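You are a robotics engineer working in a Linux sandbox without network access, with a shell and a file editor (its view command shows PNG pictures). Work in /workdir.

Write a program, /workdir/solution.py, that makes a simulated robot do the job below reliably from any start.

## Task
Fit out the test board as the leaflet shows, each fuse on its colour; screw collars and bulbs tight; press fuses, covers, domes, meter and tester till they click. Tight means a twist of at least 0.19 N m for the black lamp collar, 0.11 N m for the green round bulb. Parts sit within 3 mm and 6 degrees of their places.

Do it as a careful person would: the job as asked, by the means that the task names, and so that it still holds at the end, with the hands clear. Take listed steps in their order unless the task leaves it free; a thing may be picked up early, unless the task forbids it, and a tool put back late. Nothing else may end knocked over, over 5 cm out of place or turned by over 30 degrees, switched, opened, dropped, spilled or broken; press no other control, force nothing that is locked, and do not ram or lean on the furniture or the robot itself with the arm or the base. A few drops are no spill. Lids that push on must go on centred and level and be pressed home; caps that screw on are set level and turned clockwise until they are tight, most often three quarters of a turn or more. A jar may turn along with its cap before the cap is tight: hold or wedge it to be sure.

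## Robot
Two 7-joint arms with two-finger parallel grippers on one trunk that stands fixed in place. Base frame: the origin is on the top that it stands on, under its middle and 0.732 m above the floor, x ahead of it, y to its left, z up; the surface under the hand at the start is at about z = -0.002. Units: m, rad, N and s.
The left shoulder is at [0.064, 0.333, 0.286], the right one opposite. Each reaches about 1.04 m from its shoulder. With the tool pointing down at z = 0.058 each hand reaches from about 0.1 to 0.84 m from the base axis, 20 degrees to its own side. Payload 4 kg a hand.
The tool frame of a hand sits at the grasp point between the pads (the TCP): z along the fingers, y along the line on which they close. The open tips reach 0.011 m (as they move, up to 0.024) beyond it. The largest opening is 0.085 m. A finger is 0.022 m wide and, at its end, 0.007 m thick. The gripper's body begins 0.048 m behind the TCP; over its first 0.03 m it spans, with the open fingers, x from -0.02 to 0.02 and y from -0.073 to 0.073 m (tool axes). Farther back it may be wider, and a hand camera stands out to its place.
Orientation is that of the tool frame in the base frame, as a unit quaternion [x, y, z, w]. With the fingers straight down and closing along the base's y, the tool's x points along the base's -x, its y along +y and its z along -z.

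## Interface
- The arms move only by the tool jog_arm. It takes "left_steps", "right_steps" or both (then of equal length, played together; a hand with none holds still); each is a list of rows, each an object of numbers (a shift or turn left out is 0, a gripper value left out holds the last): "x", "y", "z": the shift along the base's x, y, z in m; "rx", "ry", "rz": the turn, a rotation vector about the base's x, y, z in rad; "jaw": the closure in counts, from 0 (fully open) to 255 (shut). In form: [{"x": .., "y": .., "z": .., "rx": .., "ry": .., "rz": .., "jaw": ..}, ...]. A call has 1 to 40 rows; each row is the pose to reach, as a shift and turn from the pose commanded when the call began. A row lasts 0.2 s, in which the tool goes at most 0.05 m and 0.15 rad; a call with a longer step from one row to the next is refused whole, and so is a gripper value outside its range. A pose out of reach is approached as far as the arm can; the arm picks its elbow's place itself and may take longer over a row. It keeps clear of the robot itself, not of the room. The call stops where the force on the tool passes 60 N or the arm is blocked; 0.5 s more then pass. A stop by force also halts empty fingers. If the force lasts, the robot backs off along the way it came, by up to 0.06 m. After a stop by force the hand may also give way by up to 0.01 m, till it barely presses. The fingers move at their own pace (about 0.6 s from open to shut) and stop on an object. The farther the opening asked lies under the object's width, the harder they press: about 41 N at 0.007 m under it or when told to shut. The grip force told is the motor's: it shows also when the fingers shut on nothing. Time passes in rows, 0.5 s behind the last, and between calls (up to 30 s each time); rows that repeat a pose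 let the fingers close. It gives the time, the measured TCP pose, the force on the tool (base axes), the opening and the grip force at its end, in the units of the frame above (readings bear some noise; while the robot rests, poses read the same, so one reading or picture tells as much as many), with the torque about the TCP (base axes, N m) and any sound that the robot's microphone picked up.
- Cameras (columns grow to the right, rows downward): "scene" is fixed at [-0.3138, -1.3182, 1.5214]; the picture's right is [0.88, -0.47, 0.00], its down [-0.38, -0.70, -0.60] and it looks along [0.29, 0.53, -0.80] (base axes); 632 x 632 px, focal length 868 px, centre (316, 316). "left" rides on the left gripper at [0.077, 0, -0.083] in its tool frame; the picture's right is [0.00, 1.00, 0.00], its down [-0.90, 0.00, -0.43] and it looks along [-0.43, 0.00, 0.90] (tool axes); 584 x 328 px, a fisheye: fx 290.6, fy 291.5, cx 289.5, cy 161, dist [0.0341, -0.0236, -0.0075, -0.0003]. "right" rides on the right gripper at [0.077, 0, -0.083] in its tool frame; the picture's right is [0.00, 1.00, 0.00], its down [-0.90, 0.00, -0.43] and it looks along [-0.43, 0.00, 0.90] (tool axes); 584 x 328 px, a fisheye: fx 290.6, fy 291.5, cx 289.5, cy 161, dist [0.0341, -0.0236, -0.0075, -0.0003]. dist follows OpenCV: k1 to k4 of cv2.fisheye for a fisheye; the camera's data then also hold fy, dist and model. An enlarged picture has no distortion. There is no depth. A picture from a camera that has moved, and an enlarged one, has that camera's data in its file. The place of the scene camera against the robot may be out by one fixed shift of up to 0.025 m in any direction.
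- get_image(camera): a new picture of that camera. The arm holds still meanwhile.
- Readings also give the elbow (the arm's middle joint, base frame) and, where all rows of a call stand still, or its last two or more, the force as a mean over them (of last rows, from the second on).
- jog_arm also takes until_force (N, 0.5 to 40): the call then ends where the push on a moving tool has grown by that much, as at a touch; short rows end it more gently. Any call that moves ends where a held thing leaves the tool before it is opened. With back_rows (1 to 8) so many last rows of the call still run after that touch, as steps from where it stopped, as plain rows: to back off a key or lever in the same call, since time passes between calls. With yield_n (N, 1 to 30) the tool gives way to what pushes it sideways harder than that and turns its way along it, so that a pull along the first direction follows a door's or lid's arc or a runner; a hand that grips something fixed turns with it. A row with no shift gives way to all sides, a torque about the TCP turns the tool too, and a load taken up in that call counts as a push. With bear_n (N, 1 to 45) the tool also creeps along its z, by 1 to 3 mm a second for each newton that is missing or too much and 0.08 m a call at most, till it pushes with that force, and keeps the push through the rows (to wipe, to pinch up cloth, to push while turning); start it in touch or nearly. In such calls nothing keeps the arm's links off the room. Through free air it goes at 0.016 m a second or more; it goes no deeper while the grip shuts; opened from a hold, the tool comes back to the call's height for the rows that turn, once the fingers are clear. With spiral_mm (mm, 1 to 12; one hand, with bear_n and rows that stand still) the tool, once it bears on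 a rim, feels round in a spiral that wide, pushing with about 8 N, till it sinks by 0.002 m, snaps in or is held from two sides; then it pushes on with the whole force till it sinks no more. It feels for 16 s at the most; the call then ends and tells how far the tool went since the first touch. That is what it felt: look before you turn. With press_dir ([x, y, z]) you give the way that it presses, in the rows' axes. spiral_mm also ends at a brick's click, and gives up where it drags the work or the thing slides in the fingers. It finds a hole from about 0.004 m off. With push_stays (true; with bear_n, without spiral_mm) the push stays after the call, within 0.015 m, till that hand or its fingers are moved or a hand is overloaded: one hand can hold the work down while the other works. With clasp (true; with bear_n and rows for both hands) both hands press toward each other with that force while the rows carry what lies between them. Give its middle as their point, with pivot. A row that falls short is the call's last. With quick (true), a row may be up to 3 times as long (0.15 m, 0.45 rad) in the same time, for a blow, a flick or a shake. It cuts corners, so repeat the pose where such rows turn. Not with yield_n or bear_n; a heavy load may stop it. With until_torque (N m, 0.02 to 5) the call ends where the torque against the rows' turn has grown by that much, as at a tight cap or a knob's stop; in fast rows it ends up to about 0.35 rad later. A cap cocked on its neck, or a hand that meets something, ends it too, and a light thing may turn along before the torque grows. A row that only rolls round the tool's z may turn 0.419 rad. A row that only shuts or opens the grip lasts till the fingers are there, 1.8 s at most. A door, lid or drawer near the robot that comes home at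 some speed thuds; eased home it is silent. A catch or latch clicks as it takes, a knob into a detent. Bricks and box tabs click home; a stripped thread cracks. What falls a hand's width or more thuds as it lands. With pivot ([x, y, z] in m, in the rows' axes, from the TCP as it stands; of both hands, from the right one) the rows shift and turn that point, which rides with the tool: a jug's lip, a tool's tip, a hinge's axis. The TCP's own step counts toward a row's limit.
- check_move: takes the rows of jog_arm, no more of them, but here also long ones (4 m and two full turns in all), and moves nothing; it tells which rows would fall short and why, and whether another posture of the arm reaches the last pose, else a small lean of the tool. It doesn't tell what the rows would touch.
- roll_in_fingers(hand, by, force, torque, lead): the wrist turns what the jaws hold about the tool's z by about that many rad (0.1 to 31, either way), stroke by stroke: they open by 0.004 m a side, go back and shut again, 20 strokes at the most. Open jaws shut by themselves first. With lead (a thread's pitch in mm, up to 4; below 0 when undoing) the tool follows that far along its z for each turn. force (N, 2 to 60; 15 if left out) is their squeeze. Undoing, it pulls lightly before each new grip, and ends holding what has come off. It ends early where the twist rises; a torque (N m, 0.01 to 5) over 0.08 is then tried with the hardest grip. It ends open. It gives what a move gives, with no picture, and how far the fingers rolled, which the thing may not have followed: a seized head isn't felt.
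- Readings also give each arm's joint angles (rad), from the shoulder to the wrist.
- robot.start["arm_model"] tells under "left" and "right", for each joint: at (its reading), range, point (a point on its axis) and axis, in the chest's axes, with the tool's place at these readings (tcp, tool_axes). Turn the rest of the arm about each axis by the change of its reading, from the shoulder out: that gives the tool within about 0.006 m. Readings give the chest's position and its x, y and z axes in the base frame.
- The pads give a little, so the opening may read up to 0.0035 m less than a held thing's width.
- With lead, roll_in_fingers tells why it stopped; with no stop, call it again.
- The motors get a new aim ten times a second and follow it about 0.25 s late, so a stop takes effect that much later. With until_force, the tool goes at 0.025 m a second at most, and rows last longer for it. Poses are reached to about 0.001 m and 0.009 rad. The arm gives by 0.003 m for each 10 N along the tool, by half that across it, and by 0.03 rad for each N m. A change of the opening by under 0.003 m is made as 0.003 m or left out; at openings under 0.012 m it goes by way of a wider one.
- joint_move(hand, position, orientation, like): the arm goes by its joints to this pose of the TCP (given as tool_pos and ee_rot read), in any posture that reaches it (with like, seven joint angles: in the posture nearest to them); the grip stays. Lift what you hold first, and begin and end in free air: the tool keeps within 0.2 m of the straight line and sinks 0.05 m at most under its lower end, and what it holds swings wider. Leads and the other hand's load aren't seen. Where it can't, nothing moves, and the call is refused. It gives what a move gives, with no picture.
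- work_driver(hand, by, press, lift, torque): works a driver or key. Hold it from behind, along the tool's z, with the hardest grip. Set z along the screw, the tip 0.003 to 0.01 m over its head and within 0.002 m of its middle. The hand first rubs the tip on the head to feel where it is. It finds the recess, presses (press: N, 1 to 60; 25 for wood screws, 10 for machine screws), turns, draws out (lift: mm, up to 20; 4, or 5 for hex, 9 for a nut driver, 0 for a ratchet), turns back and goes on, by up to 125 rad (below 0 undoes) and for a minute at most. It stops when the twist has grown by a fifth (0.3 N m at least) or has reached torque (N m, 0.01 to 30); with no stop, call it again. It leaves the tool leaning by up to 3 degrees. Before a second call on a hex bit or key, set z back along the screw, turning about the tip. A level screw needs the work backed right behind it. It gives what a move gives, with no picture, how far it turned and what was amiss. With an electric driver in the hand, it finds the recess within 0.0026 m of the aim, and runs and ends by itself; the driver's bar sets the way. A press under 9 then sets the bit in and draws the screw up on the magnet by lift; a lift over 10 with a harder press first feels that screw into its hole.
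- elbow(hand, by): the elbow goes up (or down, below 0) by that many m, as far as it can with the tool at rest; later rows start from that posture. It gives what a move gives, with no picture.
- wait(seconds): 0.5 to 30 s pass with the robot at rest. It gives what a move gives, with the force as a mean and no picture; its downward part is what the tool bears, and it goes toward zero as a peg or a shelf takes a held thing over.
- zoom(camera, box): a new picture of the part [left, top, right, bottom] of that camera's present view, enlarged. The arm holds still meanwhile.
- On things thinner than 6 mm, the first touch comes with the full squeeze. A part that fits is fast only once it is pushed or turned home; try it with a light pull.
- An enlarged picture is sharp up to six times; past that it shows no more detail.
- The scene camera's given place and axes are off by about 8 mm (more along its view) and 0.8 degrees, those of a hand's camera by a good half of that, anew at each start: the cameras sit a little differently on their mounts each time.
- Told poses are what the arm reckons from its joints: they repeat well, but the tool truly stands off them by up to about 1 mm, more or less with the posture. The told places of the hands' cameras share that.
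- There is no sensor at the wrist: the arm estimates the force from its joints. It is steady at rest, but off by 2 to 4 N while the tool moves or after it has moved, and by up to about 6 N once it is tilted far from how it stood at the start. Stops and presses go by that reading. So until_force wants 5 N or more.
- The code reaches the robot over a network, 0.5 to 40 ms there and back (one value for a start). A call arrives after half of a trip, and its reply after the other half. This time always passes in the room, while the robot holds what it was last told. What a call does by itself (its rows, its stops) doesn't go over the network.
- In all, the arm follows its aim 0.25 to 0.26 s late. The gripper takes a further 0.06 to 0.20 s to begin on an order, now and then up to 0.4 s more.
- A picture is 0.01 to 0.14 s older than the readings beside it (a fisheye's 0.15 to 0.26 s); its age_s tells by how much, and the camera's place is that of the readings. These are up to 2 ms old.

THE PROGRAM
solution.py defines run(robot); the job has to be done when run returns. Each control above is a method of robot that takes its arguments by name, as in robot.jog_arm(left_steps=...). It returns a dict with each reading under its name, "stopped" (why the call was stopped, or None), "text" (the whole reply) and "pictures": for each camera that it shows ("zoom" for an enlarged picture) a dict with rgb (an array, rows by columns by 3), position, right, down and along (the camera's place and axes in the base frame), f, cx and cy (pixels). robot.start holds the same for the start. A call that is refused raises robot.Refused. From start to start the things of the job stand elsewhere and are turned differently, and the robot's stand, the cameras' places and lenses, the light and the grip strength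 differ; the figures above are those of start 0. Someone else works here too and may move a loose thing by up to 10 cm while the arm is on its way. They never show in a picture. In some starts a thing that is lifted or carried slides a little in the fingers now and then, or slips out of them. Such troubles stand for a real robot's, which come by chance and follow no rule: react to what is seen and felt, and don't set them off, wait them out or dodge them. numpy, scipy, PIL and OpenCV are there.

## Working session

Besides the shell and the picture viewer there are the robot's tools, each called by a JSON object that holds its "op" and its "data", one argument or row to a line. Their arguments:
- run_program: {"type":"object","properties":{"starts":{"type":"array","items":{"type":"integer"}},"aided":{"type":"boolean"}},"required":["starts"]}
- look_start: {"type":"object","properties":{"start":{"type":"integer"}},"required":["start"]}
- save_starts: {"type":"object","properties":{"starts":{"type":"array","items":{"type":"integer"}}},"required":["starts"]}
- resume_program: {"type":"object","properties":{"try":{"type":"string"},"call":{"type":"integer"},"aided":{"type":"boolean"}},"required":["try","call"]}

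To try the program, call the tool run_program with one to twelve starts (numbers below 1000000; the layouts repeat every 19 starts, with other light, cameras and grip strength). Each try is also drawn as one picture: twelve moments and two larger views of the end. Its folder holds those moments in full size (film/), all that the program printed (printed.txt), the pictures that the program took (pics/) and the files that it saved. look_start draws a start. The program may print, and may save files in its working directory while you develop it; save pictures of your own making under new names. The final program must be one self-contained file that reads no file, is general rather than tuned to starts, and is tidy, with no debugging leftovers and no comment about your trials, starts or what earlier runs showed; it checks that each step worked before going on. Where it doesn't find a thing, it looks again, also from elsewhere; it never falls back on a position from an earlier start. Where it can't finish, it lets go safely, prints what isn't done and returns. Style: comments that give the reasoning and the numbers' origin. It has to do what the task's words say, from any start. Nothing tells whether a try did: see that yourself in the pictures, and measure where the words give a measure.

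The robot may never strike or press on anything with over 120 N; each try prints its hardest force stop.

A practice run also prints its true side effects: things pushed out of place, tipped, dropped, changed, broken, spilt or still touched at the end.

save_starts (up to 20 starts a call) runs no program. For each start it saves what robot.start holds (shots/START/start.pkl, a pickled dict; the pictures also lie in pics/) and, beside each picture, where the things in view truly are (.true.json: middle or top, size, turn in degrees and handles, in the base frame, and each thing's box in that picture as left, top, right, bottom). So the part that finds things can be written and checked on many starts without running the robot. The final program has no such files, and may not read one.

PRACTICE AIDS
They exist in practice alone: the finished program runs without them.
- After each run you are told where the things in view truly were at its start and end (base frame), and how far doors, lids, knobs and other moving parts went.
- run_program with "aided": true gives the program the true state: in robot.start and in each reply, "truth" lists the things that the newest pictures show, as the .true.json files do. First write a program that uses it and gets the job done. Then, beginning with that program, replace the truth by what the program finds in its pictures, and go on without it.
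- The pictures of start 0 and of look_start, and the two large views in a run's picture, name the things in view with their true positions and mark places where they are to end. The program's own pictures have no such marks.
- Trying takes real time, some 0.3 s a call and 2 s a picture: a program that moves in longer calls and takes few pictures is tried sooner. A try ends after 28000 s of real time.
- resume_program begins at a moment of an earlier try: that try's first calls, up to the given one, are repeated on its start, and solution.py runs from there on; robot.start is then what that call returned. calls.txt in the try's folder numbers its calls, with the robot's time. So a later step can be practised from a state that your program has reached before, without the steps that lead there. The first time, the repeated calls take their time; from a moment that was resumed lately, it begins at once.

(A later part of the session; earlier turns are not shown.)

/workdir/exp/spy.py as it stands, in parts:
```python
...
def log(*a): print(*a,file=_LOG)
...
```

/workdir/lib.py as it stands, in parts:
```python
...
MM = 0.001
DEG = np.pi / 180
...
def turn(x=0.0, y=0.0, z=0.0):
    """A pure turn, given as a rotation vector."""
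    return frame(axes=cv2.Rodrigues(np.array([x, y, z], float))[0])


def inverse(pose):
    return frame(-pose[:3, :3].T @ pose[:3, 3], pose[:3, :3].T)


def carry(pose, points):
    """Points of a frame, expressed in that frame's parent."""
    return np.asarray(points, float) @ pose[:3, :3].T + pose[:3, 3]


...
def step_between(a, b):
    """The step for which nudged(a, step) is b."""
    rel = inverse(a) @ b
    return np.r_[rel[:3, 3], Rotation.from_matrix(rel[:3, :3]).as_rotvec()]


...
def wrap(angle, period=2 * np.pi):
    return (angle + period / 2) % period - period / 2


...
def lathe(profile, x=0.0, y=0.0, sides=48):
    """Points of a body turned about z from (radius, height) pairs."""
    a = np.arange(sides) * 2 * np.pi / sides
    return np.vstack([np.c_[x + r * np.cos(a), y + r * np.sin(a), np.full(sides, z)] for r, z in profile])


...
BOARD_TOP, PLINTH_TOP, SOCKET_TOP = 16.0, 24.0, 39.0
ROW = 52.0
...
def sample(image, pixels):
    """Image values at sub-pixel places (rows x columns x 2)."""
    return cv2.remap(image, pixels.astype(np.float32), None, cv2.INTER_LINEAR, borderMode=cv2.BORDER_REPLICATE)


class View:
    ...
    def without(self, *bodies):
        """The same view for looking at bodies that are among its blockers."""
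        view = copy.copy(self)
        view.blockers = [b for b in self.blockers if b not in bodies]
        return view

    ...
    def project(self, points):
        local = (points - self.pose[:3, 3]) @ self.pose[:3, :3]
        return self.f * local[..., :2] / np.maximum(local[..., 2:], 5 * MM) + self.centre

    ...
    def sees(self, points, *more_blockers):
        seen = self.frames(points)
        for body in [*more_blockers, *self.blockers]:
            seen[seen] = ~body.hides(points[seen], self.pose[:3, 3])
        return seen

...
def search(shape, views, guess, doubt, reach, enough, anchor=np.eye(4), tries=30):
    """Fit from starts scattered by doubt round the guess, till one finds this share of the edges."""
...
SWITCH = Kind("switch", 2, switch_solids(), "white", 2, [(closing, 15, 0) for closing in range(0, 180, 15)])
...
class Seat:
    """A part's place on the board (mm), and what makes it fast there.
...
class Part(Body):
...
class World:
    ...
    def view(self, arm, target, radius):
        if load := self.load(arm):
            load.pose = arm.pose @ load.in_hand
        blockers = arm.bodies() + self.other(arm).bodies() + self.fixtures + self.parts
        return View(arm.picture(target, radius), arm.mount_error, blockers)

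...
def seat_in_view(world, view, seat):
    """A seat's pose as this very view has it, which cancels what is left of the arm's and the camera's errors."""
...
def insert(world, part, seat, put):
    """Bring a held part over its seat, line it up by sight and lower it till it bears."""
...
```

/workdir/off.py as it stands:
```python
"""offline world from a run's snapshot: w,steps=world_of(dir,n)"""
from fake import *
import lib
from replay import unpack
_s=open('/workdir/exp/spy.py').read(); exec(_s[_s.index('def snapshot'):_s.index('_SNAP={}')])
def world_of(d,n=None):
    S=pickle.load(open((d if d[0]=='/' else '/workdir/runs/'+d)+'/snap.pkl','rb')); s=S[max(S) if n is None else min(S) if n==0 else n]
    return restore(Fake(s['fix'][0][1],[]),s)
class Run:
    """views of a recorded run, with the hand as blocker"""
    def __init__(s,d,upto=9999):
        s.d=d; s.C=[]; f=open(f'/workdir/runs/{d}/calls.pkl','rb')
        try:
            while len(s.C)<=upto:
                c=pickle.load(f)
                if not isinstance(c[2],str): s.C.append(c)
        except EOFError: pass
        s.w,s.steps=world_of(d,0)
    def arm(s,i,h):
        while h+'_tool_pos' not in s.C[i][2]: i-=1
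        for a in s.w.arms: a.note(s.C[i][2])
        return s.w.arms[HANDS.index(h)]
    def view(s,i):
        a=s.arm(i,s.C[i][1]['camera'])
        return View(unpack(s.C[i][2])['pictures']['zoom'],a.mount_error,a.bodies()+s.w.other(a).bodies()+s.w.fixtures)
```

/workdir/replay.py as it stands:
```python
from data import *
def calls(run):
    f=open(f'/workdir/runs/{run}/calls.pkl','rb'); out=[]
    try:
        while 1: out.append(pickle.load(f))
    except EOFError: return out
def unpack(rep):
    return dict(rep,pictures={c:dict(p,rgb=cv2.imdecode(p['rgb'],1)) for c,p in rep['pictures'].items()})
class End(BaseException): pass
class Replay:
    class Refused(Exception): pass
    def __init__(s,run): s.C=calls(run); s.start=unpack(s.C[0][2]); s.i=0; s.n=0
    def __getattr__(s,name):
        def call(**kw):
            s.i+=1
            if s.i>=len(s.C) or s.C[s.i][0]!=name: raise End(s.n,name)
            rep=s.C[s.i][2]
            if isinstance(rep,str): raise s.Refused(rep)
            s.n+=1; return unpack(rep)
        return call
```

View /workdir/view/a.png

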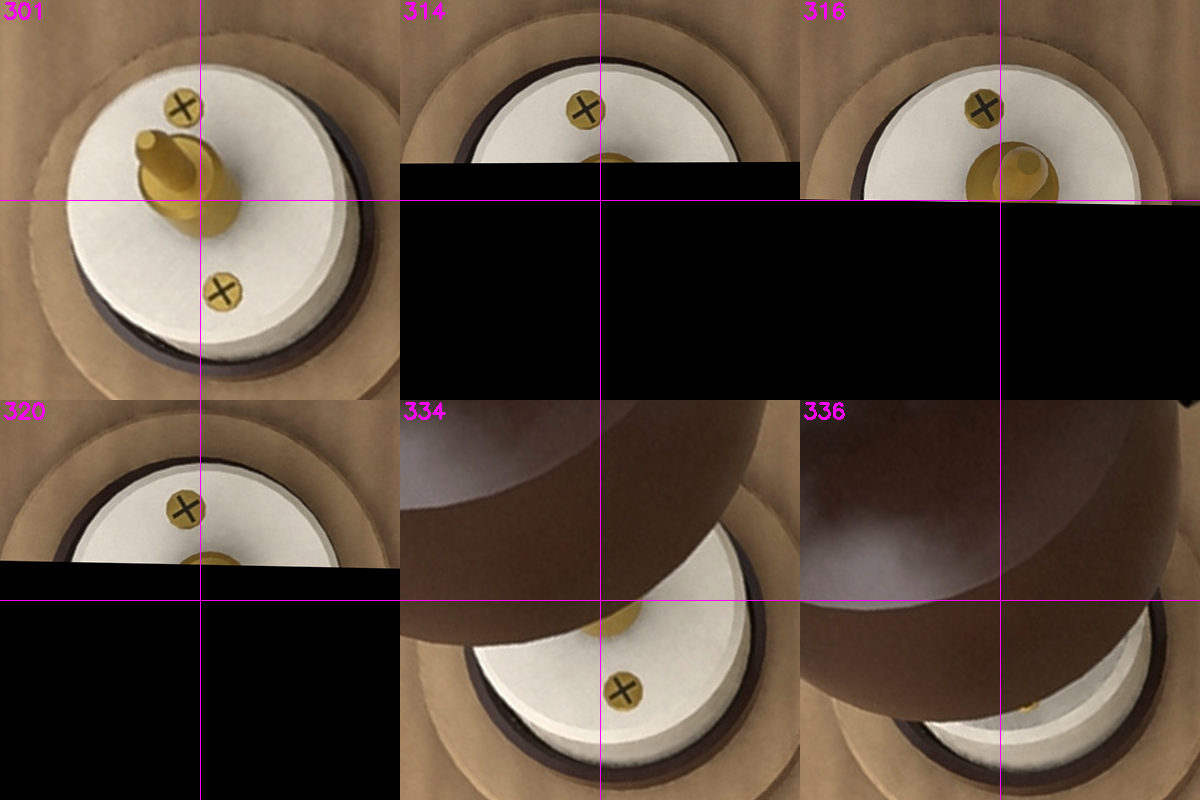

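```bash
cd /workdir && cat src/20_view.py; cat src/10_shape.py
```

```text
# ----------------------------------------------------------------------------
# Pictures, and fitting a shape to them
# ----------------------------------------------------------------------------

def sample(image, pixels):
    """Image values at sub-pixel places (rows x columns x 2)."""
    return cv2.remap(image, pixels.astype(np.float32), None, cv2.INTER_LINEAR, borderMode=cv2.BORDER_REPLICATE)


class View:
    """An enlarged (pinhole) picture, its camera's pose, and the bodies that may block its sight."""

    def __init__(self, picture, mount_error=np.eye(4), blockers=()):
        self.rgb, self.blockers = picture["rgb"], list(blockers)
        axes = Rotation.from_matrix(np.c_[picture["right"], picture["down"], picture["along"]]).as_matrix()
        self.told = frame(picture["position"], axes)
        self.pose = self.told @ mount_error
        self.f = picture["f"]
        self.centre = np.array([picture["cx"], picture["cy"]]) - 0.5  # told from the pixel's corner
        # On a logarithmic scale an edge is as strong in shade as in light; 25 counts damp the grain.
        self.log, self.blurs = np.log(self.rgb.astype(np.float32) + 25), {}

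    def hues(self):
        """Per pixel: red over green, blue over green, and lightness, all on a logarithmic scale."""
        red, green, blue = np.moveaxis(np.log(cv2.blur(self.rgb, (3, 3)) + np.float32(8)), 2, 0)
        return np.dstack([red - green, blue - green, (red + green + blue) / 3])

    def tints(self):
        """Which pixels have each of the parts' colours. The limits lie between the colours' measured ranges."""
        warm, cold, light = np.moveaxis(self.hues, 2, 0)
        red, dark = warm + 0.4 * cold > 0.6, light < np.percentile(light, 75) - 0.6
        vivid = {"red": red, "orange": (warm > 0.28) & (warm - 0.4 * cold > 0.52) & (cold < -0.25) & ~red,
                 "yellow": (warm < 0.4) & (cold < -0.62), "green": (warm < -0.3) & (cold < 0), "blue": cold > 0.22}
        plain = ~np.any(list(vivid.values()), 0)
        wood = np.percentile(cold[~dark], 30)  # porcelain is less yellow than the wood round it
        return vivid | {"dark": plain & dark, "brown": plain & dark & (warm > 0.12),
                        "white": plain & ~dark & (cold > wood + 0.04)}

    def blurred(self, pixels):
        step = round(4 * np.log(pixels))
        if step not in self.blurs:
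            self.blurs[step] = cv2.GaussianBlur(self.log, (0, 0), np.exp(step / 4))
        return self.blurs[step]

    def without(self, *bodies):
        """The same view for looking at bodies that are among its blockers."""
        view = copy.copy(self)
        view.blockers = [b for b in self.blockers if b not in bodies]
        return view

    def toward(self, spot):
        """The same view with only the blockers that matter within 70 mm of a spot, which makes it quicker."""
        points = spot + lathe([(r, z) for r in (15, 35, 55, 70) for z in (-10, 15)], sides=16) * MM
        return self.without(*[body for body in self.blockers if not body.hides(points, self.pose[:3, 3]).any()])

    def project(self, points):
        local = (points - self.pose[:3, 3]) @ self.pose[:3, :3]
        return self.f * local[..., :2] / np.maximum(local[..., 2:], 5 * MM) + self.centre

    def on_plane(self, pixels, z):
        """Where the rays of these pixels meet the level plane at height z."""
        slopes = (np.asarray(pixels, float) - self.centre) / self.f
        rays = np.concatenate([slopes, np.ones_like(slopes[..., :1])], -1) @ self.pose[:3, :3].T
        return self.pose[:3, 3] + rays * (z - self.pose[2, 3]) / np.minimum(rays[..., 2:], -0.01)

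    def scale_at(self, point):
        """Pixels per metre at a point."""
        return self.f / max((point - self.pose[:3, 3]) @ self.pose[:3, 2], 0.03)

    def frames(self, points):
        pixels = self.project(points)
        return np.all((pixels > 3) & (pixels < len(self.rgb) - 4), -1)

    def sees(self, points, *more_blockers):
        seen = self.frames(points)
        for body in [*more_blockers, *self.blockers]:
            seen[seen] = ~body.hides(points[seen], self.pose[:3, 3])
        return seen

    def edge_samples(self, shape, pose, most=2000):
        """The shape's edge samples in sight: their indices, pixels and normals in the picture."""
        eye = carry(inverse(pose), self.pose[:3, 3])
        i = shape.edges_facing(eye)
        i = i[self.frames(carry(pose, shape.edge[i]))]
        # An edge seen nearly end on has no direction in the picture.
        i = i[np.abs(np.sum(shape.tangent[i] * unit(eye - shape.edge[i]), 1)) < 0.94]
        i = i[::1 + len(i) // most]
        i = i[self.sees(carry(pose, shape.edge[i]), Body(shape, pose))]
        pixels = self.project(carry(pose, shape.edge[i]))
        along = unit(self.project(carry(pose, shape.edge[i] + 0.1 * MM * shape.tangent[i])) - pixels)
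        return i, pixels, along[:, ::-1] * (1, -1)

    def colour_match(self, shape, pose, offsets=np.zeros((1, 2))):
        """The share of the shape's faces in sight that show their colour, with the shape moved by these pixels."""
        i = shape.spots_facing(carry(inverse(pose), self.pose[:3, 3]))
        i = i[np.isin(shape.colours[i], list(self.tints))]
        upward = shape.facing[i] @ pose[2, :3] > 0.1
        i = i[upward] if upward.any() else i  # steep faces mirror the bench
        i = i[::1 + len(i) // 150]
        i = i[self.sees(carry(pose, shape.spot[i]), Body(shape, pose))]
        pixels = self.project(carry(pose, shape.spot[i]))[:, None] + offsets
        columns, rows = np.clip(pixels.round().astype(int), 0, len(self.rgb) - 1).transpose(2, 0, 1)
        hits = np.zeros(len(offsets))
        for colour in set(shape.colours[i]):
            hits += self.tints[colour][rows, columns][shape.colours[i] == colour].sum(0)
        return hits / max(len(i), 1)

    def edge_peaks(self, pixels, normals, reach):
        """Along each normal, the four strongest changes of colour: offsets (px) and strengths (0 to 1)."""
        stride = max(reach / 14, 0.7)
        offsets = np.arange(-16, 17) * stride
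        smooth = self.blurred(max(0.6 * stride, 0.7))
        line = pixels[:, None] + offsets[:, None] * normals[:, None]
        aside = 2 * stride * (normals[:, ::-1] * (1, -1))[:, None]
        profile = sum(sample(smooth, line + k * aside) for k in (-1, 0, 1)) / 3
        change = np.linalg.norm(profile[:, 2:] - profile[:, :-2], axis=2)
        before, here, after = change[:, :-2], change[:, 1:-1], change[:, 2:]
        peak = np.where((here > before) & (here >= after), here, 0)
        place = offsets[2:-2] + stride * np.clip((after - before) / (4 * here - 2 * (before + after) + 1e-9), -1, 1)
        best = np.argsort(-peak, 1)[:, :4]
        peak, place = np.take_along_axis(peak, best, 1), np.take_along_axis(place, best, 1)
        return place, peak ** 4 / (peak ** 4 + 0.1 ** 4)  # wood grain stays under about 0.06


def fit(shape, views, pose, doubt, reach, anchor=np.eye(4), guess=None):
    """Move a shape till its edges lie on the pictures' edges.

    The pose may differ from guess (the starting pose if left out) by about doubt: three shifts and three
    turns in the frame anchor, which rides with the shape. reach (m) is how far off an edge may be at first.
    Returns the pose and the share of the edges in sight that were found.
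    """
    guess = (pose if guess is None else guess) @ anchor
    stiffness = np.diag(1 / np.square(doubt))
    support = 0.0
    for width in np.geomspace(reach, min(reach, 0.6 * MM), 4):
        slopes, places, strengths, grain = [], [], [], []
        pivot = pose @ anchor
        for view in views:
            i, pixels, normals = view.edge_samples(shape, pose)
            if len(i) < 8:
                continue
            local = carry(inverse(anchor), shape.edge[i])
            scale = view.scale_at(carry(pivot, local.mean(0)))
            moved = [view.project(carry(nudged(pivot, 1e-5 * axis), local)) - pixels for axis in np.eye(6)]
            slopes.append(np.sum(np.array(moved) * normals, 2).T / (1e-5 * scale))
            place, strength = view.edge_peaks(pixels, normals, 1.5 * width * scale)
            places.append(place / scale)
            strengths.append(strength)
            grain.append(np.full((len(i), 1), 1 / scale))
        if not slopes:
            return pose, 0.0
        slopes, places, strengths, grain = map(np.vstack, (slopes, places, strengths, grain))
        drift, step = step_between(guess, pivot), np.zeros(6)
        for blur in np.geomspace(0.7 * width, 0.35 * width, 10):
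            # Each sample is drawn to the peaks near it; one with no peak nearby counts for little.
            blur = np.hypot(blur, 0.6 * grain)
            pull = strengths * np.exp(-0.5 * ((places - (slopes @ step)[:, None]) / blur) ** 2)
            total = pull.sum(1) + 1e-9
            weight = total / (total + 0.3) / blur[:, 0] ** 2 / 10  # neighbouring samples err together
            step = np.linalg.solve((slopes.T * weight) @ slopes + stiffness,
                                   (slopes.T * weight) @ ((pull * places).sum(1) / total) - stiffness @ drift)
        pose = nudged(pivot, step) @ inverse(anchor)
        miss = np.abs(places - (slopes @ step)[:, None])
        support = float(np.mean(np.max(strengths * (miss < np.hypot(0.5 * MM, 1.2 * grain)), 1)))
    return pose, support


def search(shape, views, guess, doubt, reach, enough, anchor=np.eye(4), tries=30):
    """Fit from starts scattered by doubt round the guess, till one finds this share of the edges."""
    scatter = np.random.default_rng(0).normal(size=(tries, 6)) * doubt * np.linspace(0, 1.5, tries)[:, None] ** 0.5
    best = guess, 0.0
    for step in scatter:
        found = fit(shape, views, nudged(guess @ anchor, step) @ inverse(anchor), doubt, reach, anchor, guess)
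        if found[1] > best[1]:
            best = max(found, fit(shape, views, found[0], doubt, reach, anchor, guess), key=lambda f: f[1])
        if best[1] > enough:
            break
    return best

# ----------------------------------------------------------------------------
# Shapes: each thing is a few convex solids, given in mm in its own frame
# ----------------------------------------------------------------------------

def block(x, y, z, fillet=0.0):
    """Corner points of a box between the given limits, with rounded edges if asked."""
    corners = np.array(list(itertools.product(*[(a + fillet, b - fillet) for a, b in (x, y, z)])), float)
    if not fillet:
        return corners
    ball = [(np.cos(b) * np.cos(a), np.cos(b) * np.sin(a), np.sin(b))
            for a in np.arange(0, 360, 30) * DEG for b in np.arange(-90, 91, 30) * DEG]
    return (corners[:, None] + fillet * np.array(ball)).reshape(-1, 3)


def span(middle, width):
    return middle - width / 2, middle + width / 2


def lathe(profile, x=0.0, y=0.0, sides=48):
    """Points of a body turned about z from (radius, height) pairs."""
    a = np.arange(sides) * 2 * np.pi / sides
    return np.vstack([np.c_[x + r * np.cos(a), y + r * np.sin(a), np.full(sides, z)] for r, z in profile])


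def spread(sizes, spacing):
    """Spread samples evenly over items of these sizes: the item of each, and how far into it it lies."""
    ends = np.cumsum(sizes)
    marks = np.arange(spacing / 2, ends[-1], spacing)
    item = np.searchsorted(ends, marks)
    return item, 1 - (ends[item] - marks) / sizes[item]


# Directions in which a solid is boxed in to estimate distances from it; a leaning block adds its own.
BOUNDS = np.vstack([unit(lathe([(1, 0)], sides=16)), unit(lathe([(1, 1), (1, -1)], sides=8)), UP, -UP])


class Shape:
    """Samples of a thing's edges and coloured faces, and the solids that can hide them."""

    def __init__(self, solids, spacing=1.5):
        """solids: (points, colour) pairs. A flat set of points is a mark or a hole's mouth, at z = 0 on the underside."""
        edges, faces, self.colours, self.hulls, self.corners = [], [], [], [], []
        self.flat = np.array([np.ptp(points[:, 2]) == 0 for points, _ in solids])
        for (points, colour), flat in zip(solids, self.flat):
            out = UP if points[0, 2] else -UP
            hull = ConvexHull((np.vstack([points + 0.1 * out, points - 0.6 * out]) if flat else points) * MM)
            samples = self._edges(hull, spacing * MM)
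            edges.append(samples[(samples[:, 0] - points[0] * MM) @ out > 0] if flat else samples)
            faces.append(self._faces(hull, 2 * spacing * MM))
            self.colours += [colour] * len(faces[-1])
            self.hulls.append(np.unique(hull.equations.round(6), axis=0))
            self.corners.append(hull.points[hull.vertices])
        self.solid = np.concatenate([np.full(len(e), i) for i, e in enumerate(edges)])
        self.edge, self.tangent, self.side_a, self.side_b = np.vstack(edges).transpose(1, 0, 2)
        # Facets that stand for a curved face meet at 30 degrees at most; they show only as an outline.
        self.sharp = np.sum(self.side_a * self.side_b, 1) < np.cos(35 * DEG)
        self.groove = np.array([colour == "groove" for _, colour in solids])[self.solid]
        self.spot, self.facing = np.vstack(faces).transpose(1, 0, 2)
        self.colours = np.array(self.colours)
        outer = ~self._buried(self.spot + 0.05 * MM * self.facing)
        self.spot, self.facing, self.colours = self.spot[outer], self.facing[outer], self.colours[outer]
        self.outline = np.vstack(self.corners)
        self.low, self.high = self.outline.min(0), self.outline.max(0)
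        self.radius = np.linalg.norm(self.high - self.low) / 2
        self.bounds = np.unique(np.vstack([BOUNDS, *[h[:, :3] for h in self.hulls if len(h) == 6]]).round(4), axis=0)
        self.extents = np.array([(c @ self.bounds.T).max(0) for c in self.corners])
        self.middles = np.array([c.mean(0) for c in self.corners])
        self.radii = np.array([np.linalg.norm(c - c.mean(0), axis=1).max() for c in self.corners])

    @staticmethod
    def _edges(hull, spacing):
        normals = hull.equations[:, :3]
        face, corner = np.nonzero(hull.neighbors > np.arange(len(normals))[:, None])
        a, b = normals[face], normals[hull.neighbors[face, corner]]
        start = hull.points[hull.simplices[face, (corner + 1) % 3]]
        run = hull.points[hull.simplices[face, (corner + 2) % 3]] - start
        i, part = spread(np.linalg.norm(run, axis=1) * (np.sum(a * b, 1) < 1 - 1e-7), spacing)
        return np.stack([start[i] + part[:, None] * run[i], unit(run[i]), a[i], b[i]], 1)

    @staticmethod
    def _faces(hull, spacing):
        a, b, c = hull.points[hull.simplices].transpose(1, 0, 2)
        i, part = spread(np.linalg.norm(np.cross(b - a, c - a), axis=1) / 2, spacing ** 2)
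        across = (np.arange(len(i)) * 0.618034 % 1)[:, None]  # golden-ratio steps scatter evenly
        spot = a[i] + np.sqrt(part)[:, None] * (b[i] - a[i] + across * (c[i] - b[i]))
        return np.stack([spot, hull.equations[i, :3]], 1)

    def _buried(self, points):
        return np.any([np.all(points @ h[:, :3].T + h[:, 3] < 0, 1) for h in self.hulls], 0)

    def distance(self, points, limit):
        """How near the points (own frame) come, up to limit. It errs toward too near."""
        near = points[np.all((points > self.low - limit) & (points < self.high + limit), 1)] @ self.bounds.T
        return min(limit, (near[:, None] - self.extents).max(2).min()) if len(near) else limit

    def hides(self, points, eye):
        """Which of the points (own frame) are hidden from the eye by this shape."""
        rays = unit(eye - points)
        hidden = np.zeros(len(points), bool)
        to_eye = eye - self.middles
        passes = np.sum(to_eye ** 2, 1) - (rays @ to_eye.T) ** 2 < self.radii ** 2
        for solid in np.flatnonzero(passes.any(0) & ~self.flat):
            planes, near = self.hulls[solid], np.flatnonzero(passes[:, solid] & ~hidden)
            # Each solid is shrunk by 0.06 mm so that it does not hide its own skin.
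            height = points[near] @ planes[:, :3].T + planes[:, 3] + 0.06 * MM
            rate = rays[near] @ planes[:, :3].T + 1e-12
            enters = np.where(rate < 0, -height / rate, 0).max(1)
            leaves = np.where(rate > 0, -height / rate, np.inf).min(1)
            # What lies within 30 mm of the eye is the camera's own housing.
            hidden[near] = (enters < leaves) & (enters < np.linalg.norm(eye - points[near], axis=1) - 30 * MM)
        return hidden

    def edges_facing(self, eye):
        to_eye = eye - self.edge
        a, b = np.sum(self.side_a * to_eye, 1) > 0, np.sum(self.side_b * to_eye, 1) > 0
        shut = self.groove & (abs(unit(eye)[2]) > 0.7)  # a groove round a thing shows only from the side
        return np.flatnonzero(np.where(self.sharp, a | b, a != b) & ~shut)

    def spots_facing(self, eye):
        return np.flatnonzero(np.sum(self.facing * unit(eye - self.spot), 1) > 0.3)


class Body:
    """A shape at a pose in the base frame."""

    def __init__(self, shape, pose):
        self.shape, self.pose = shape, pose

    @property
    def middle(self):
        return carry(self.pose, (self.shape.low + self.shape.high) / 2)

    def distance(self, points, limit):
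        return self.shape.distance(carry(inverse(self.pose), points), limit)

    def hides(self, points, eye):
        own = inverse(self.pose)
        return self.shape.hides(carry(own, points), carry(own, eye))
```

```bash
cd /workdir && cat src/70_finding.py; cat src/00_head.py
```

```text
# ----------------------------------------------------------------------------
# Finding the loose parts
# ----------------------------------------------------------------------------

SLIDES = np.array([(x, y, 0) for x in range(-24, 25, 2) for y in range(-24, 25, 2) if np.hypot(x, y) < 26]) * MM
RECOGNISED = 0.6  # the right shape reaches a likeness of 0.7 or more, a wrong one seldom 0.5
SURVEY = 8  # so many looks show the whole bench from more than one side
FEW = 3  # with no more kinds missing than this, the slow search for fallen parts is worth its time


def share_in_sight(view, body):
    return view.sees(carry(body.pose, body.shape.spot[::7])).mean()


def settle(view, part, *reaches):
    """Fit a loose part to a view, with the reach that does best, and return the share of its edges found.

    Unless it lies askew, it only slides and turns on the bench.
    """
    doubt = (0.006, 0.006, 0.008, 0.15, 0.15, 0.2) if part.askew else (0.006, 0.006, 0.0003, 0.003, 0.003, 0.2)
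    anchor = inverse(part.pose) @ frame(part.middle)
    rough = [fit(part.shape, [view], part.pose, doubt, reach, anchor)[0] for reach in reaches]
    part.pose, support = max((fit(part.shape, [view], pose, doubt, 2 * MM, anchor) for pose in rough),
                             key=lambda found: found[1])
    return support


def attitudes(kind, effort):
    """Ways that a part may lie: as it was laid out (0), fallen over (1), or leaning on something (2)."""
    if effort < 2:
        lies = kind.rests[1:] if effort else kind.rests[:1]
    else:
        lies = [laid(kind.shape, turn(y=tilt) @ turn(z=side)) for tilt in np.arange(10, 180, 23) * DEG
                for side in np.arange(0, 2 * np.pi / kind.turns, 25 * DEG / np.sin(tilt))]
    return [turn(z=yaw) @ pose for pose in lies
            for yaw in np.arange(0, 360 / (kind.turns if abs(pose[2, 2]) > 0.999 else 1), 15) * DEG]


def footings(world, view, pixel):
    """The heights on which a part seen at this pixel may lie askew: bench or board, or something taller behind it."""
    for height in np.arange(80, 20, -4) * MM:
        if world.room(view.on_plane(pixel, world.bench + height + 15 * MM)[None], 15 * MM) < 15 * MM:
            return BOARD_TOP / 2 * MM, height
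    return (BOARD_TOP / 2 * MM,)


def borrowed_share(world, view, part):
    """The share of a part's edges that lie along those of things already known, with the view up to 3 mm off."""
    def strokes(body):
        _, pixels, normals = view.without(body).edge_samples(body.shape, body.pose, 10 ** 5)
        return np.c_[pixels / (view.scale_at(part.middle) * MM), 5 * normals[:, :1] * normals]

    own, known = strokes(part), KDTree(np.vstack([strokes(body) for body in world.low_fixtures() + world.parts]))
    return max(np.mean(known.query(own + (x, y, 0, 0))[0] < 1.5) for x in range(-3, 4) for y in range(-3, 4))


def is_credible(world, view, part):
    """Whether a fit can be believed. One by chance borrows half its edges or more, a true one a quarter at most."""
    return share_in_sight(view, part) > 0.7 and (
        world.was_left_on_seat(part)
        or world.has_place_for(part) and (not part.askew or borrowed_share(world, view, part) < 0.4))


def identify(world, view, spot, kinds, effort):
    """The part of one of these kinds that a close view shows near a spot, and its likeness."""
    scale, pixel, tints = view.scale_at(spot), view.project(spot), view.tints
    view, clear = view.toward(spot), view.without(*view.blockers)
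    down, across = np.gradient(view.blurred(1.3 * MM * scale), 1 / (scale * MM), axis=(0, 1))
    contrast = np.dstack([np.sum(a * b, 2) for a, b in ((across, across), (2 * across, down), (down, down))])
    near = np.hypot(*(np.indices(down.shape[:2])[::-1] - pixel[:, None, None])) < 0.035 * scale
    best, best_likeness = None, 0.0
    for kind, footing in itertools.product(kinds, footings(world, view, pixel) if effort == 2 else (0,)):
        if tints[kind.colour][near].sum() < 150 * (scale * MM) ** 2:  # a quarter of a fuse's band
            continue
        guesses = []
        for attitude in attitudes(kind, effort):
            # Slide the shape's picture about and keep the place where edges and colours agree best.
            height = Body(kind.shape, attitude).middle[2]
            middle = view.on_plane(pixel, world.bench + footing + height)
            pose = frame(middle - height * UP) @ attitude
            _, pixels, normals = clear.edge_samples(kind.shape, pose, 150)
            if len(pixels) > 8:
                offsets = view.project(middle + SLIDES) - pixel
                slope = np.einsum("esk,ek->es", sample(contrast, pixels[:, None] + offsets),
                                  normals[:, [0, 0, 1]] * normals[:, [0, 1, 1]])
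                match = np.mean(slope / (slope + 0.05 ** 2), 0) * (0.2 + clear.colour_match(kind.shape, pose, offsets))
                guesses.append((match.max(), frame(SLIDES[match.argmax()]) @ pose))
        for _, pose in sorted(guesses, key=lambda guess: -guess[0])[:4 * (1 + effort)]:
            part = Part(kind, pose, askew=effort == 2)
            found = settle(view, part, 5 * MM)
            found *= min(0.4 + 0.8 * view.colour_match(part.shape, part.pose)[0], 1)  # glints may spoil a quarter
            if found > best_likeness and is_credible(world, view, part):
                best, best_likeness = part, found
    return best, best_likeness


def oddness(world, view):
    """Which cells of the bench a view shows, and which of these differ from the wood round them."""
    seen = view.sees(world.cells.reshape(-1, 3)).reshape(world.cells.shape[:2])
    seen = cv2.erode(seen.astype(np.uint8), np.ones((3, 3))) > 0
    # Shade tinges the wood in step with its darkness. With that taken out, bare wood varies by a third of a unit.
    hues = sample(view.hues, view.project(world.cells))
    hues = (hues + hues[..., 2:] * (0.045, -0.07, 0)) / (0.08, 0.06, 1)
    hues = np.where(seen[..., None], hues - np.median(hues[seen], 0), 0) if seen.any() else 0 * hues
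    wood = cv2.medianBlur(np.clip(20 * hues + 128, 0, 255).astype(np.uint8), 31) / 20 - 6.4
    return seen, seen & (np.linalg.norm(hues - wood, axis=2) > 1)


def recognise(world, arm, spot, efforts):
    """Take a close look at a spot, and note the part that lies there, if any."""
    view = world.view(arm, spot, 0.09).without(*world.low_fixtures())
    best, best_likeness = None, RECOGNISED
    for effort in efforts:
        # Odd attitudes are tried only for what is missing, and have to fit better: they fit more by chance.
        kinds = world.lacking() if effort else world.unfitted()
        if best_likeness > 0.72:  # the kind is sure, but a cover has the same outline upside down
            kinds = [best.kind] if effort == 1 else []
        part, found = identify(world, view, spot, kinds, effort)
        trace("  identify", effort, part and part.kind.name, round(found, 2), spot * 1e3)
        if found - 0.04 * effort > best_likeness:
            best, best_likeness = part, found - 0.04 * effort
    if best:
        if best.kind in FUSES.values():  # it is the same all round its axis, so any side can count as its top
            axis = shift(z=FUSE_AXIS * MM)
            best.pose = best.pose @ axis @ turn(x=np.arctan2(-best.pose[2, 1], best.pose[2, 2])) @ inverse(axis)
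        world.add(best)
        trace("FOUND", best.kind.name, best.middle * 1e3, round(angle_between(best.pose[:3, 2], UP) / DEG), best.askew)
    return best


def observe(world, arm, target, radius):
    """Bring the list of loose parts up to date round a point. Returns the view and the cells that it shows."""
    view = world.view(arm, target, radius)
    for part in world.loose():
        open_view = view.without(part)
        if share_in_sight(open_view, part) > 0.7 and settle(open_view, copy.copy(part), 5 * MM) < 0.35:
            trace("GONE", part.kind.name, part.middle * 1e3)
            world.lose(part)
            view = open_view
    tried = np.zeros(world.cells.shape[:2], bool)
    while True:
        seen, odd = oddness(world, view)
        # Smoothing over 12 mm leaves little of the gaps between the planks, and a peak on each thing.
        lumps = cv2.GaussianBlur(np.float32(odd), (0, 0), 12 * MM / CELL) * ~tried
        if lumps.max() < 0.45:
            break
        cell = world.cells.reshape(-1, 3)[lumps.argmax()]
        spot = view.on_plane(view.project(cell), world.bench + 18 * MM)
        part = recognise(world, arm, spot, (0, 1, 2) if len(world.lacking()) <= FEW else (0,))
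        tried |= np.linalg.norm(world.cells - cell, axis=2) < (0.02 if part else 0.04)
        view.blockers += [part] if part else []
    return view, seen


def comb(world, arm, view):
    """Look for missing parts on the board and the rack, where their colour shows most. Returns the cells seen."""
    cells, low = world.cells + 0.03 * UP, world.low_fixtures()
    over = world.covered(low)

    def in_sight(*ignored):
        return over & view.without(*low, *ignored).sees(cells.reshape(-1, 3)).reshape(over.shape)

    for kind in world.lacking():
        tinted = sample(np.float32(view.tints[kind.colour]), view.project(cells))
        tinted *= in_sight(*[part for part in world.parts if part.kind.colour != kind.colour])  # it may lie on these
        lumps = cv2.GaussianBlur(tinted, (0, 0), 10 * MM / CELL)
        while lumps.max() > 0.2 and kind in world.lacking():
            spot = cells.reshape(-1, 3)[lumps.argmax()]
            lumps[np.linalg.norm(cells - spot, axis=2) < 0.035] = 0
            recognise(world, arm, spot, (2,))
    return in_sight()


def hunt(world, kinds, looks):
    """Look the bench over, each time from elsewhere, till no part of these kinds is missing."""
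    promise = np.ones(world.cells.shape[:2], np.float32)  # how likely a look at each cell is to find something
    for part in world.lost.values():
        promise += 20 * np.exp(-np.sum((world.cells - part.middle)[..., :2] ** 2, 2) / 0.12 ** 2)
    for look in range(looks):
        if not set(kinds) & set(world.lacking()):
            return
        if look == SURVEY:  # what is missing may have been taken for another part
            world.parts, promise = [part for part in world.parts if part not in world.loose()], np.ones_like(promise)
        worth = promise * np.where(world.covered(world.fixtures + world.parts), 0.15, 1)
        target = world.cells.reshape(-1, 3)[np.argmax(worth * cv2.GaussianBlur(
            worth, (0, 0), 0.12 / CELL, borderType=cv2.BORDER_CONSTANT))]
        promise[np.linalg.norm(world.cells - target, axis=2) < 0.1] *= 0.5
        trace("hunt", look, carry(inverse(world.board.pose), target) * 1e3, [kind.name for kind in world.lacking()])
        with suppress(Setback):
            arm = look_at(world, target, OVERVIEW, next(world.swivels))
            view, seen = observe(world, arm, target, 0.45)
            if len(world.lacking()) <= FEW and np.linalg.norm(target - world.board.middle) < 0.3:
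                seen |= comb(world, arm, view)
            promise[seen] *= 0.1
"""Fit out the test board as its leaflet shows."""
import copy
import functools
import itertools
import re
from collections import Counter, namedtuple
from contextlib import suppress

import cv2
import numpy as np
from scipy.optimize import least_squares
from scipy.spatial import ConvexHull, KDTree
from scipy.spatial.transform import Rotation

MM = 0.001
DEG = np.pi / 180
UP = np.array([0.0, 0.0, 1.0])
HANDS = ("left", "right")
CHANCE = np.random.default_rng(0)


# ----------------------------------------------------------------------------
# Poses, as 4 x 4 matrices
# ----------------------------------------------------------------------------

def unit(v):
    v = np.asarray(v, float)
    return v / np.maximum(np.linalg.norm(v, axis=-1, keepdims=True), 1e-12)


def frame(position=(0, 0, 0), axes=np.eye(3)):
    pose = np.eye(4)
    pose[:3, :3], pose[:3, 3] = axes, position
    return pose


def shift(x=0.0, y=0.0, z=0.0):
    return frame((x, y, z))


def turn(x=0.0, y=0.0, z=0.0):
    """A pure turn, given as a rotation vector."""
    return frame(axes=cv2.Rodrigues(np.array([x, y, z], float))[0])


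def inverse(pose):
    return frame(-pose[:3, :3].T @ pose[:3, 3], pose[:3, :3].T)


def carry(pose, points):
    """Points of a frame, expressed in that frame's parent."""
    return np.asarray(points, float) @ pose[:3, :3].T + pose[:3, 3]


def nudged(pose, step):
    """The pose after a shift and a turn (six numbers) in its own axes."""
    return pose @ shift(*step[:3]) @ turn(*step[3:])


def step_between(a, b):
    """The step for which nudged(a, step) is b."""
    rel = inverse(a) @ b
    return np.r_[rel[:3, 3], Rotation.from_matrix(rel[:3, :3]).as_rotvec()]


def heading(pose):
    return np.arctan2(pose[1, 0], pose[0, 0])


def angle_between(a, b):
    return np.arccos(np.clip(unit(a) @ unit(b), -1, 1))


def apart(a, b):
    """The distance between two poses' origins."""
    return np.linalg.norm(a[:3, 3] - b[:3, 3])


def raised(pose, height):
    return shift(z=height) @ pose


def wrap(angle, period=2 * np.pi):
    return (angle + period / 2) % period - period / 2
```

```bash
cd /workdir && cat sub.py; ls runs | wc -l; ls -d runs/03[0-3]* | wc -l; cat > exp/t42.py <<'E'
import sys,glob; sys.path.insert(0,'/workdir')
from off import *
from lib import *
import lib
lib.trace=lambda *a:None
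SCREW_HEADS=np.vstack([lathe([(r,16.3) for r in (1.5,2.2,2.8)],y=y,sides=12) for y in (-14,14)])*MM
def heed(view,part):
    poses=[part.pose@turn(z=a*DEG) for a in sorted(range(-90,90),key=abs)]
    heads=np.array([carry(p,SCREW_HEADS) for p in poses])
    seen=view.sees(heads.reshape(-1,3),part).reshape(heads.shape[:2])
    cold=sample(view.hues,view.project(heads))[...,1]
    sc=np.sum((cold-np.median(cold))*seen,1)
    k=np.argmin(sc); ang=np.array(sorted(range(-90,90),key=abs)); far=np.abs(wrap(ang-ang[k],180))>20
    return poses[k], sc[k], sc[far].min()
for d in sorted(glob.glob('/workdir/runs/'+sys.argv[1])):
    run=d.split('/')[-1]; jobs=[]; cur=None; last=None
    for l in open(d+'/log.txt'):
        if l.startswith('=='):
            m=re.match(r'== switch (left|right) lean (\d+) .* to \[\s*(\S+)\s+(\S+)\s*\]',l); cur=m and dict(y=float(m[4]),lean=int(m[2]),views=[],hand=m[1])
            if cur: jobs.append(cur)
        m=re.match(r'\s*#(\d+)',l)
        if m: last=int(m[1])
        if cur and 'in hand' in l: cur['views'].append((last,'h'))
        if cur and 'lowered' in l: cur['low']=last
        if cur and 'inspect' in l: cur['views'].append((last,'i'))
    jobs=[j for j in jobs if 'low' in j]
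    if not jobs: continue
    R=Run(run,max(v[0] for j in jobs for v in j['views'])+1); w=R.w
    for j in jobs:
        seat=Seat(SWITCH,-ROW,j['y'],PLINTH_TOP,5,3); out=[]
        low=R.arm(j['low'],j['hand']).pose.copy()
        for i,kind in j['views']:
            v=R.view(i); v=v.without(*w.fixtures)
            P=seat_in_view(w,v,seat)
            if kind=='h': P=R.arm(i,j['hand']).pose@inverse(low)@P
            pose,s=search(SWITCH.shape,[v],P,(0.002,0.002,0.001,0.03,0.03,0.1),3*MM,0.8,tries=10)
            part=Part(SWITCH,pose); t=time.time(); p2,a,b=heed(v,part); t=time.time()-t
            out.append(f"{kind}{i}:{step_between(P,pose)[5]/DEG:.1f}/{step_between(P,p2)[5]/DEG:.1f}({a:.0f},{b:.0f})")
        print(run,j['lean'],' '.join(out),flush=True)
print(t)
E
sed -i '1s/import sys,glob/import sys,glob,time/' exp/t42.py; timeout 570 python3 exp/t42.py '033*'
```

```text
def sub(f,a,b):
    f='/workdir/'+(f if '.' in f else 'src/'+f+'.py'); s=open(f).read(); assert s.count(a)==1,(f,a,s.count(a)); open(f,'w').write(s.replace(a,b))
def between(f,a,b,new):
    f='/workdir/'+(f if '.' in f else 'src/'+f+'.py'); s=open(f).read(); i=s.index(a); j=s.index(b,i+1) if b else len(s); open(f,'w').write(s[:i]+new+s[j:])
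77
26
033_start155 0 h311:0.1/0.1(-22,-4) h313:0.2/0.2(-20,-3) i317:0.2/1.2(-28,-2)
033_start155 0 h328:0.2/-0.8(-39,-6) h330:0.2/-0.8(-35,-6) i334:-0.3/-0.3(-33,-3)
033_start172 0 h231:0.1/0.1(-27,-4) h233:0.2/0.2(-24,-3) i237:-0.6/0.4(-31,-2)
033_start172 0 h250:0.3/1.3(-38,-3) h252:0.3/1.3(-35,-3) i256:-0.3/0.7(-35,-3)
033_start174 0 h287:-0.4/-1.4(-36,-3) h289:-0.1/-1.1(-33,-3) i293:-0.5/-0.5(-30,-2)
033_start174 0 h304:-1.6/-0.6(-31,-2) h306:-2.1/-1.1(-30,-2) i310:-1.6/-0.6(-26,-2)
033_start183 0 h208:1.6/1.6(-15,-3) h210:1.9/1.9(-15,-3) i214:1.6/2.6(-21,-3)
033_start183 0 h229:0.4/1.4(-26,-3) h231:-0.0/-0.0(-25,-3) i235:-0.1/0.9(-25,-2)
033_start184 0 h201:0.3/1.3(-31,-4) h203:0.2/1.2(-29,-4) i207:0.2/1.2(-27,-2)
033_start184 0 h223:-0.1/-1.1(-33,-3) h225:0.0/-1.0(-31,-3) i229:-0.7/-0.7(-29,-2)
033_start185 0 h229:-0.0/-0.0(-34,-6) h231:0.3/-0.7(-32,-4) i235:-0.4/-0.4(-30,-2)
033_start185 0 h246:-0.1/0.9(-18,-3) h248:0.3/0.3(-17,-3) i252:-0.3/0.7(-25,-3)
033_start186 0 h202:-0.4/-0.4(-31,-3) h204:-0.1/-0.1(-28,-3) i208:-0.2/-0.2(-28,-2)
033_start186 27 h219:0.1/1.1(-16,-1) h221:0.1/1.1(-15,-1) i225:0.6/0.6(-15,-2)
033_start187 0 h197:0.1/-0.9(-40,-6) h199:0.1/-0.9(-36,-5) i203:-0.8/-0.8(-31,-2)
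033_start187 9 h215:-2.5/-1.5(-36,-4) h217:-2.8/-1.8(-33,-3) i221:-2.6/-1.6(-30,-2)
033_start188 0 h196:-0.1/0.9(-33,-5) h198:-0.2/0.8(-30,-5) i202:-0.2/0.8(-29,-2)
033_start188 9 h213:1.1/0.1(-26,-5) h215:0.7/-0.3(-24,-4) i219:1.6/1.6(-28,-3)
033_start189 0 h220:0.2/0.2(-26,-2) h222:-0.1/1.9(-23,-3) i226:-0.5/0.5(-24,-2)
033_start189 0 h241:-0.2/-1.2(-31,-2) h243:-0.1/-1.1(-29,-2) i247:-0.7/-0.7(-26,-2)
033_start193 0 h283:-0.5/-0.5(-33,-5) h285:-0.4/-1.4(-30,-3) i289:-0.6/-0.6(-28,-2)
033_start193 0 h301:-1.0/-2.0(-29,-2) h303:-1.4/-0.4(-27,-2) i307:-1.1/-1.1(-26,-2)
033_start200 0 h295:-2.5/11.5(-32,-4) h297:-2.9/13.1(-29,-3) i301:0.8/11.8(-29,-2)
033_start200 18 h314:-0.2/0.8(-19,-1) h316:0.0/1.0(-18,-1) i320:0.2/2.2(-20,-3)
0.028912782669067383
```

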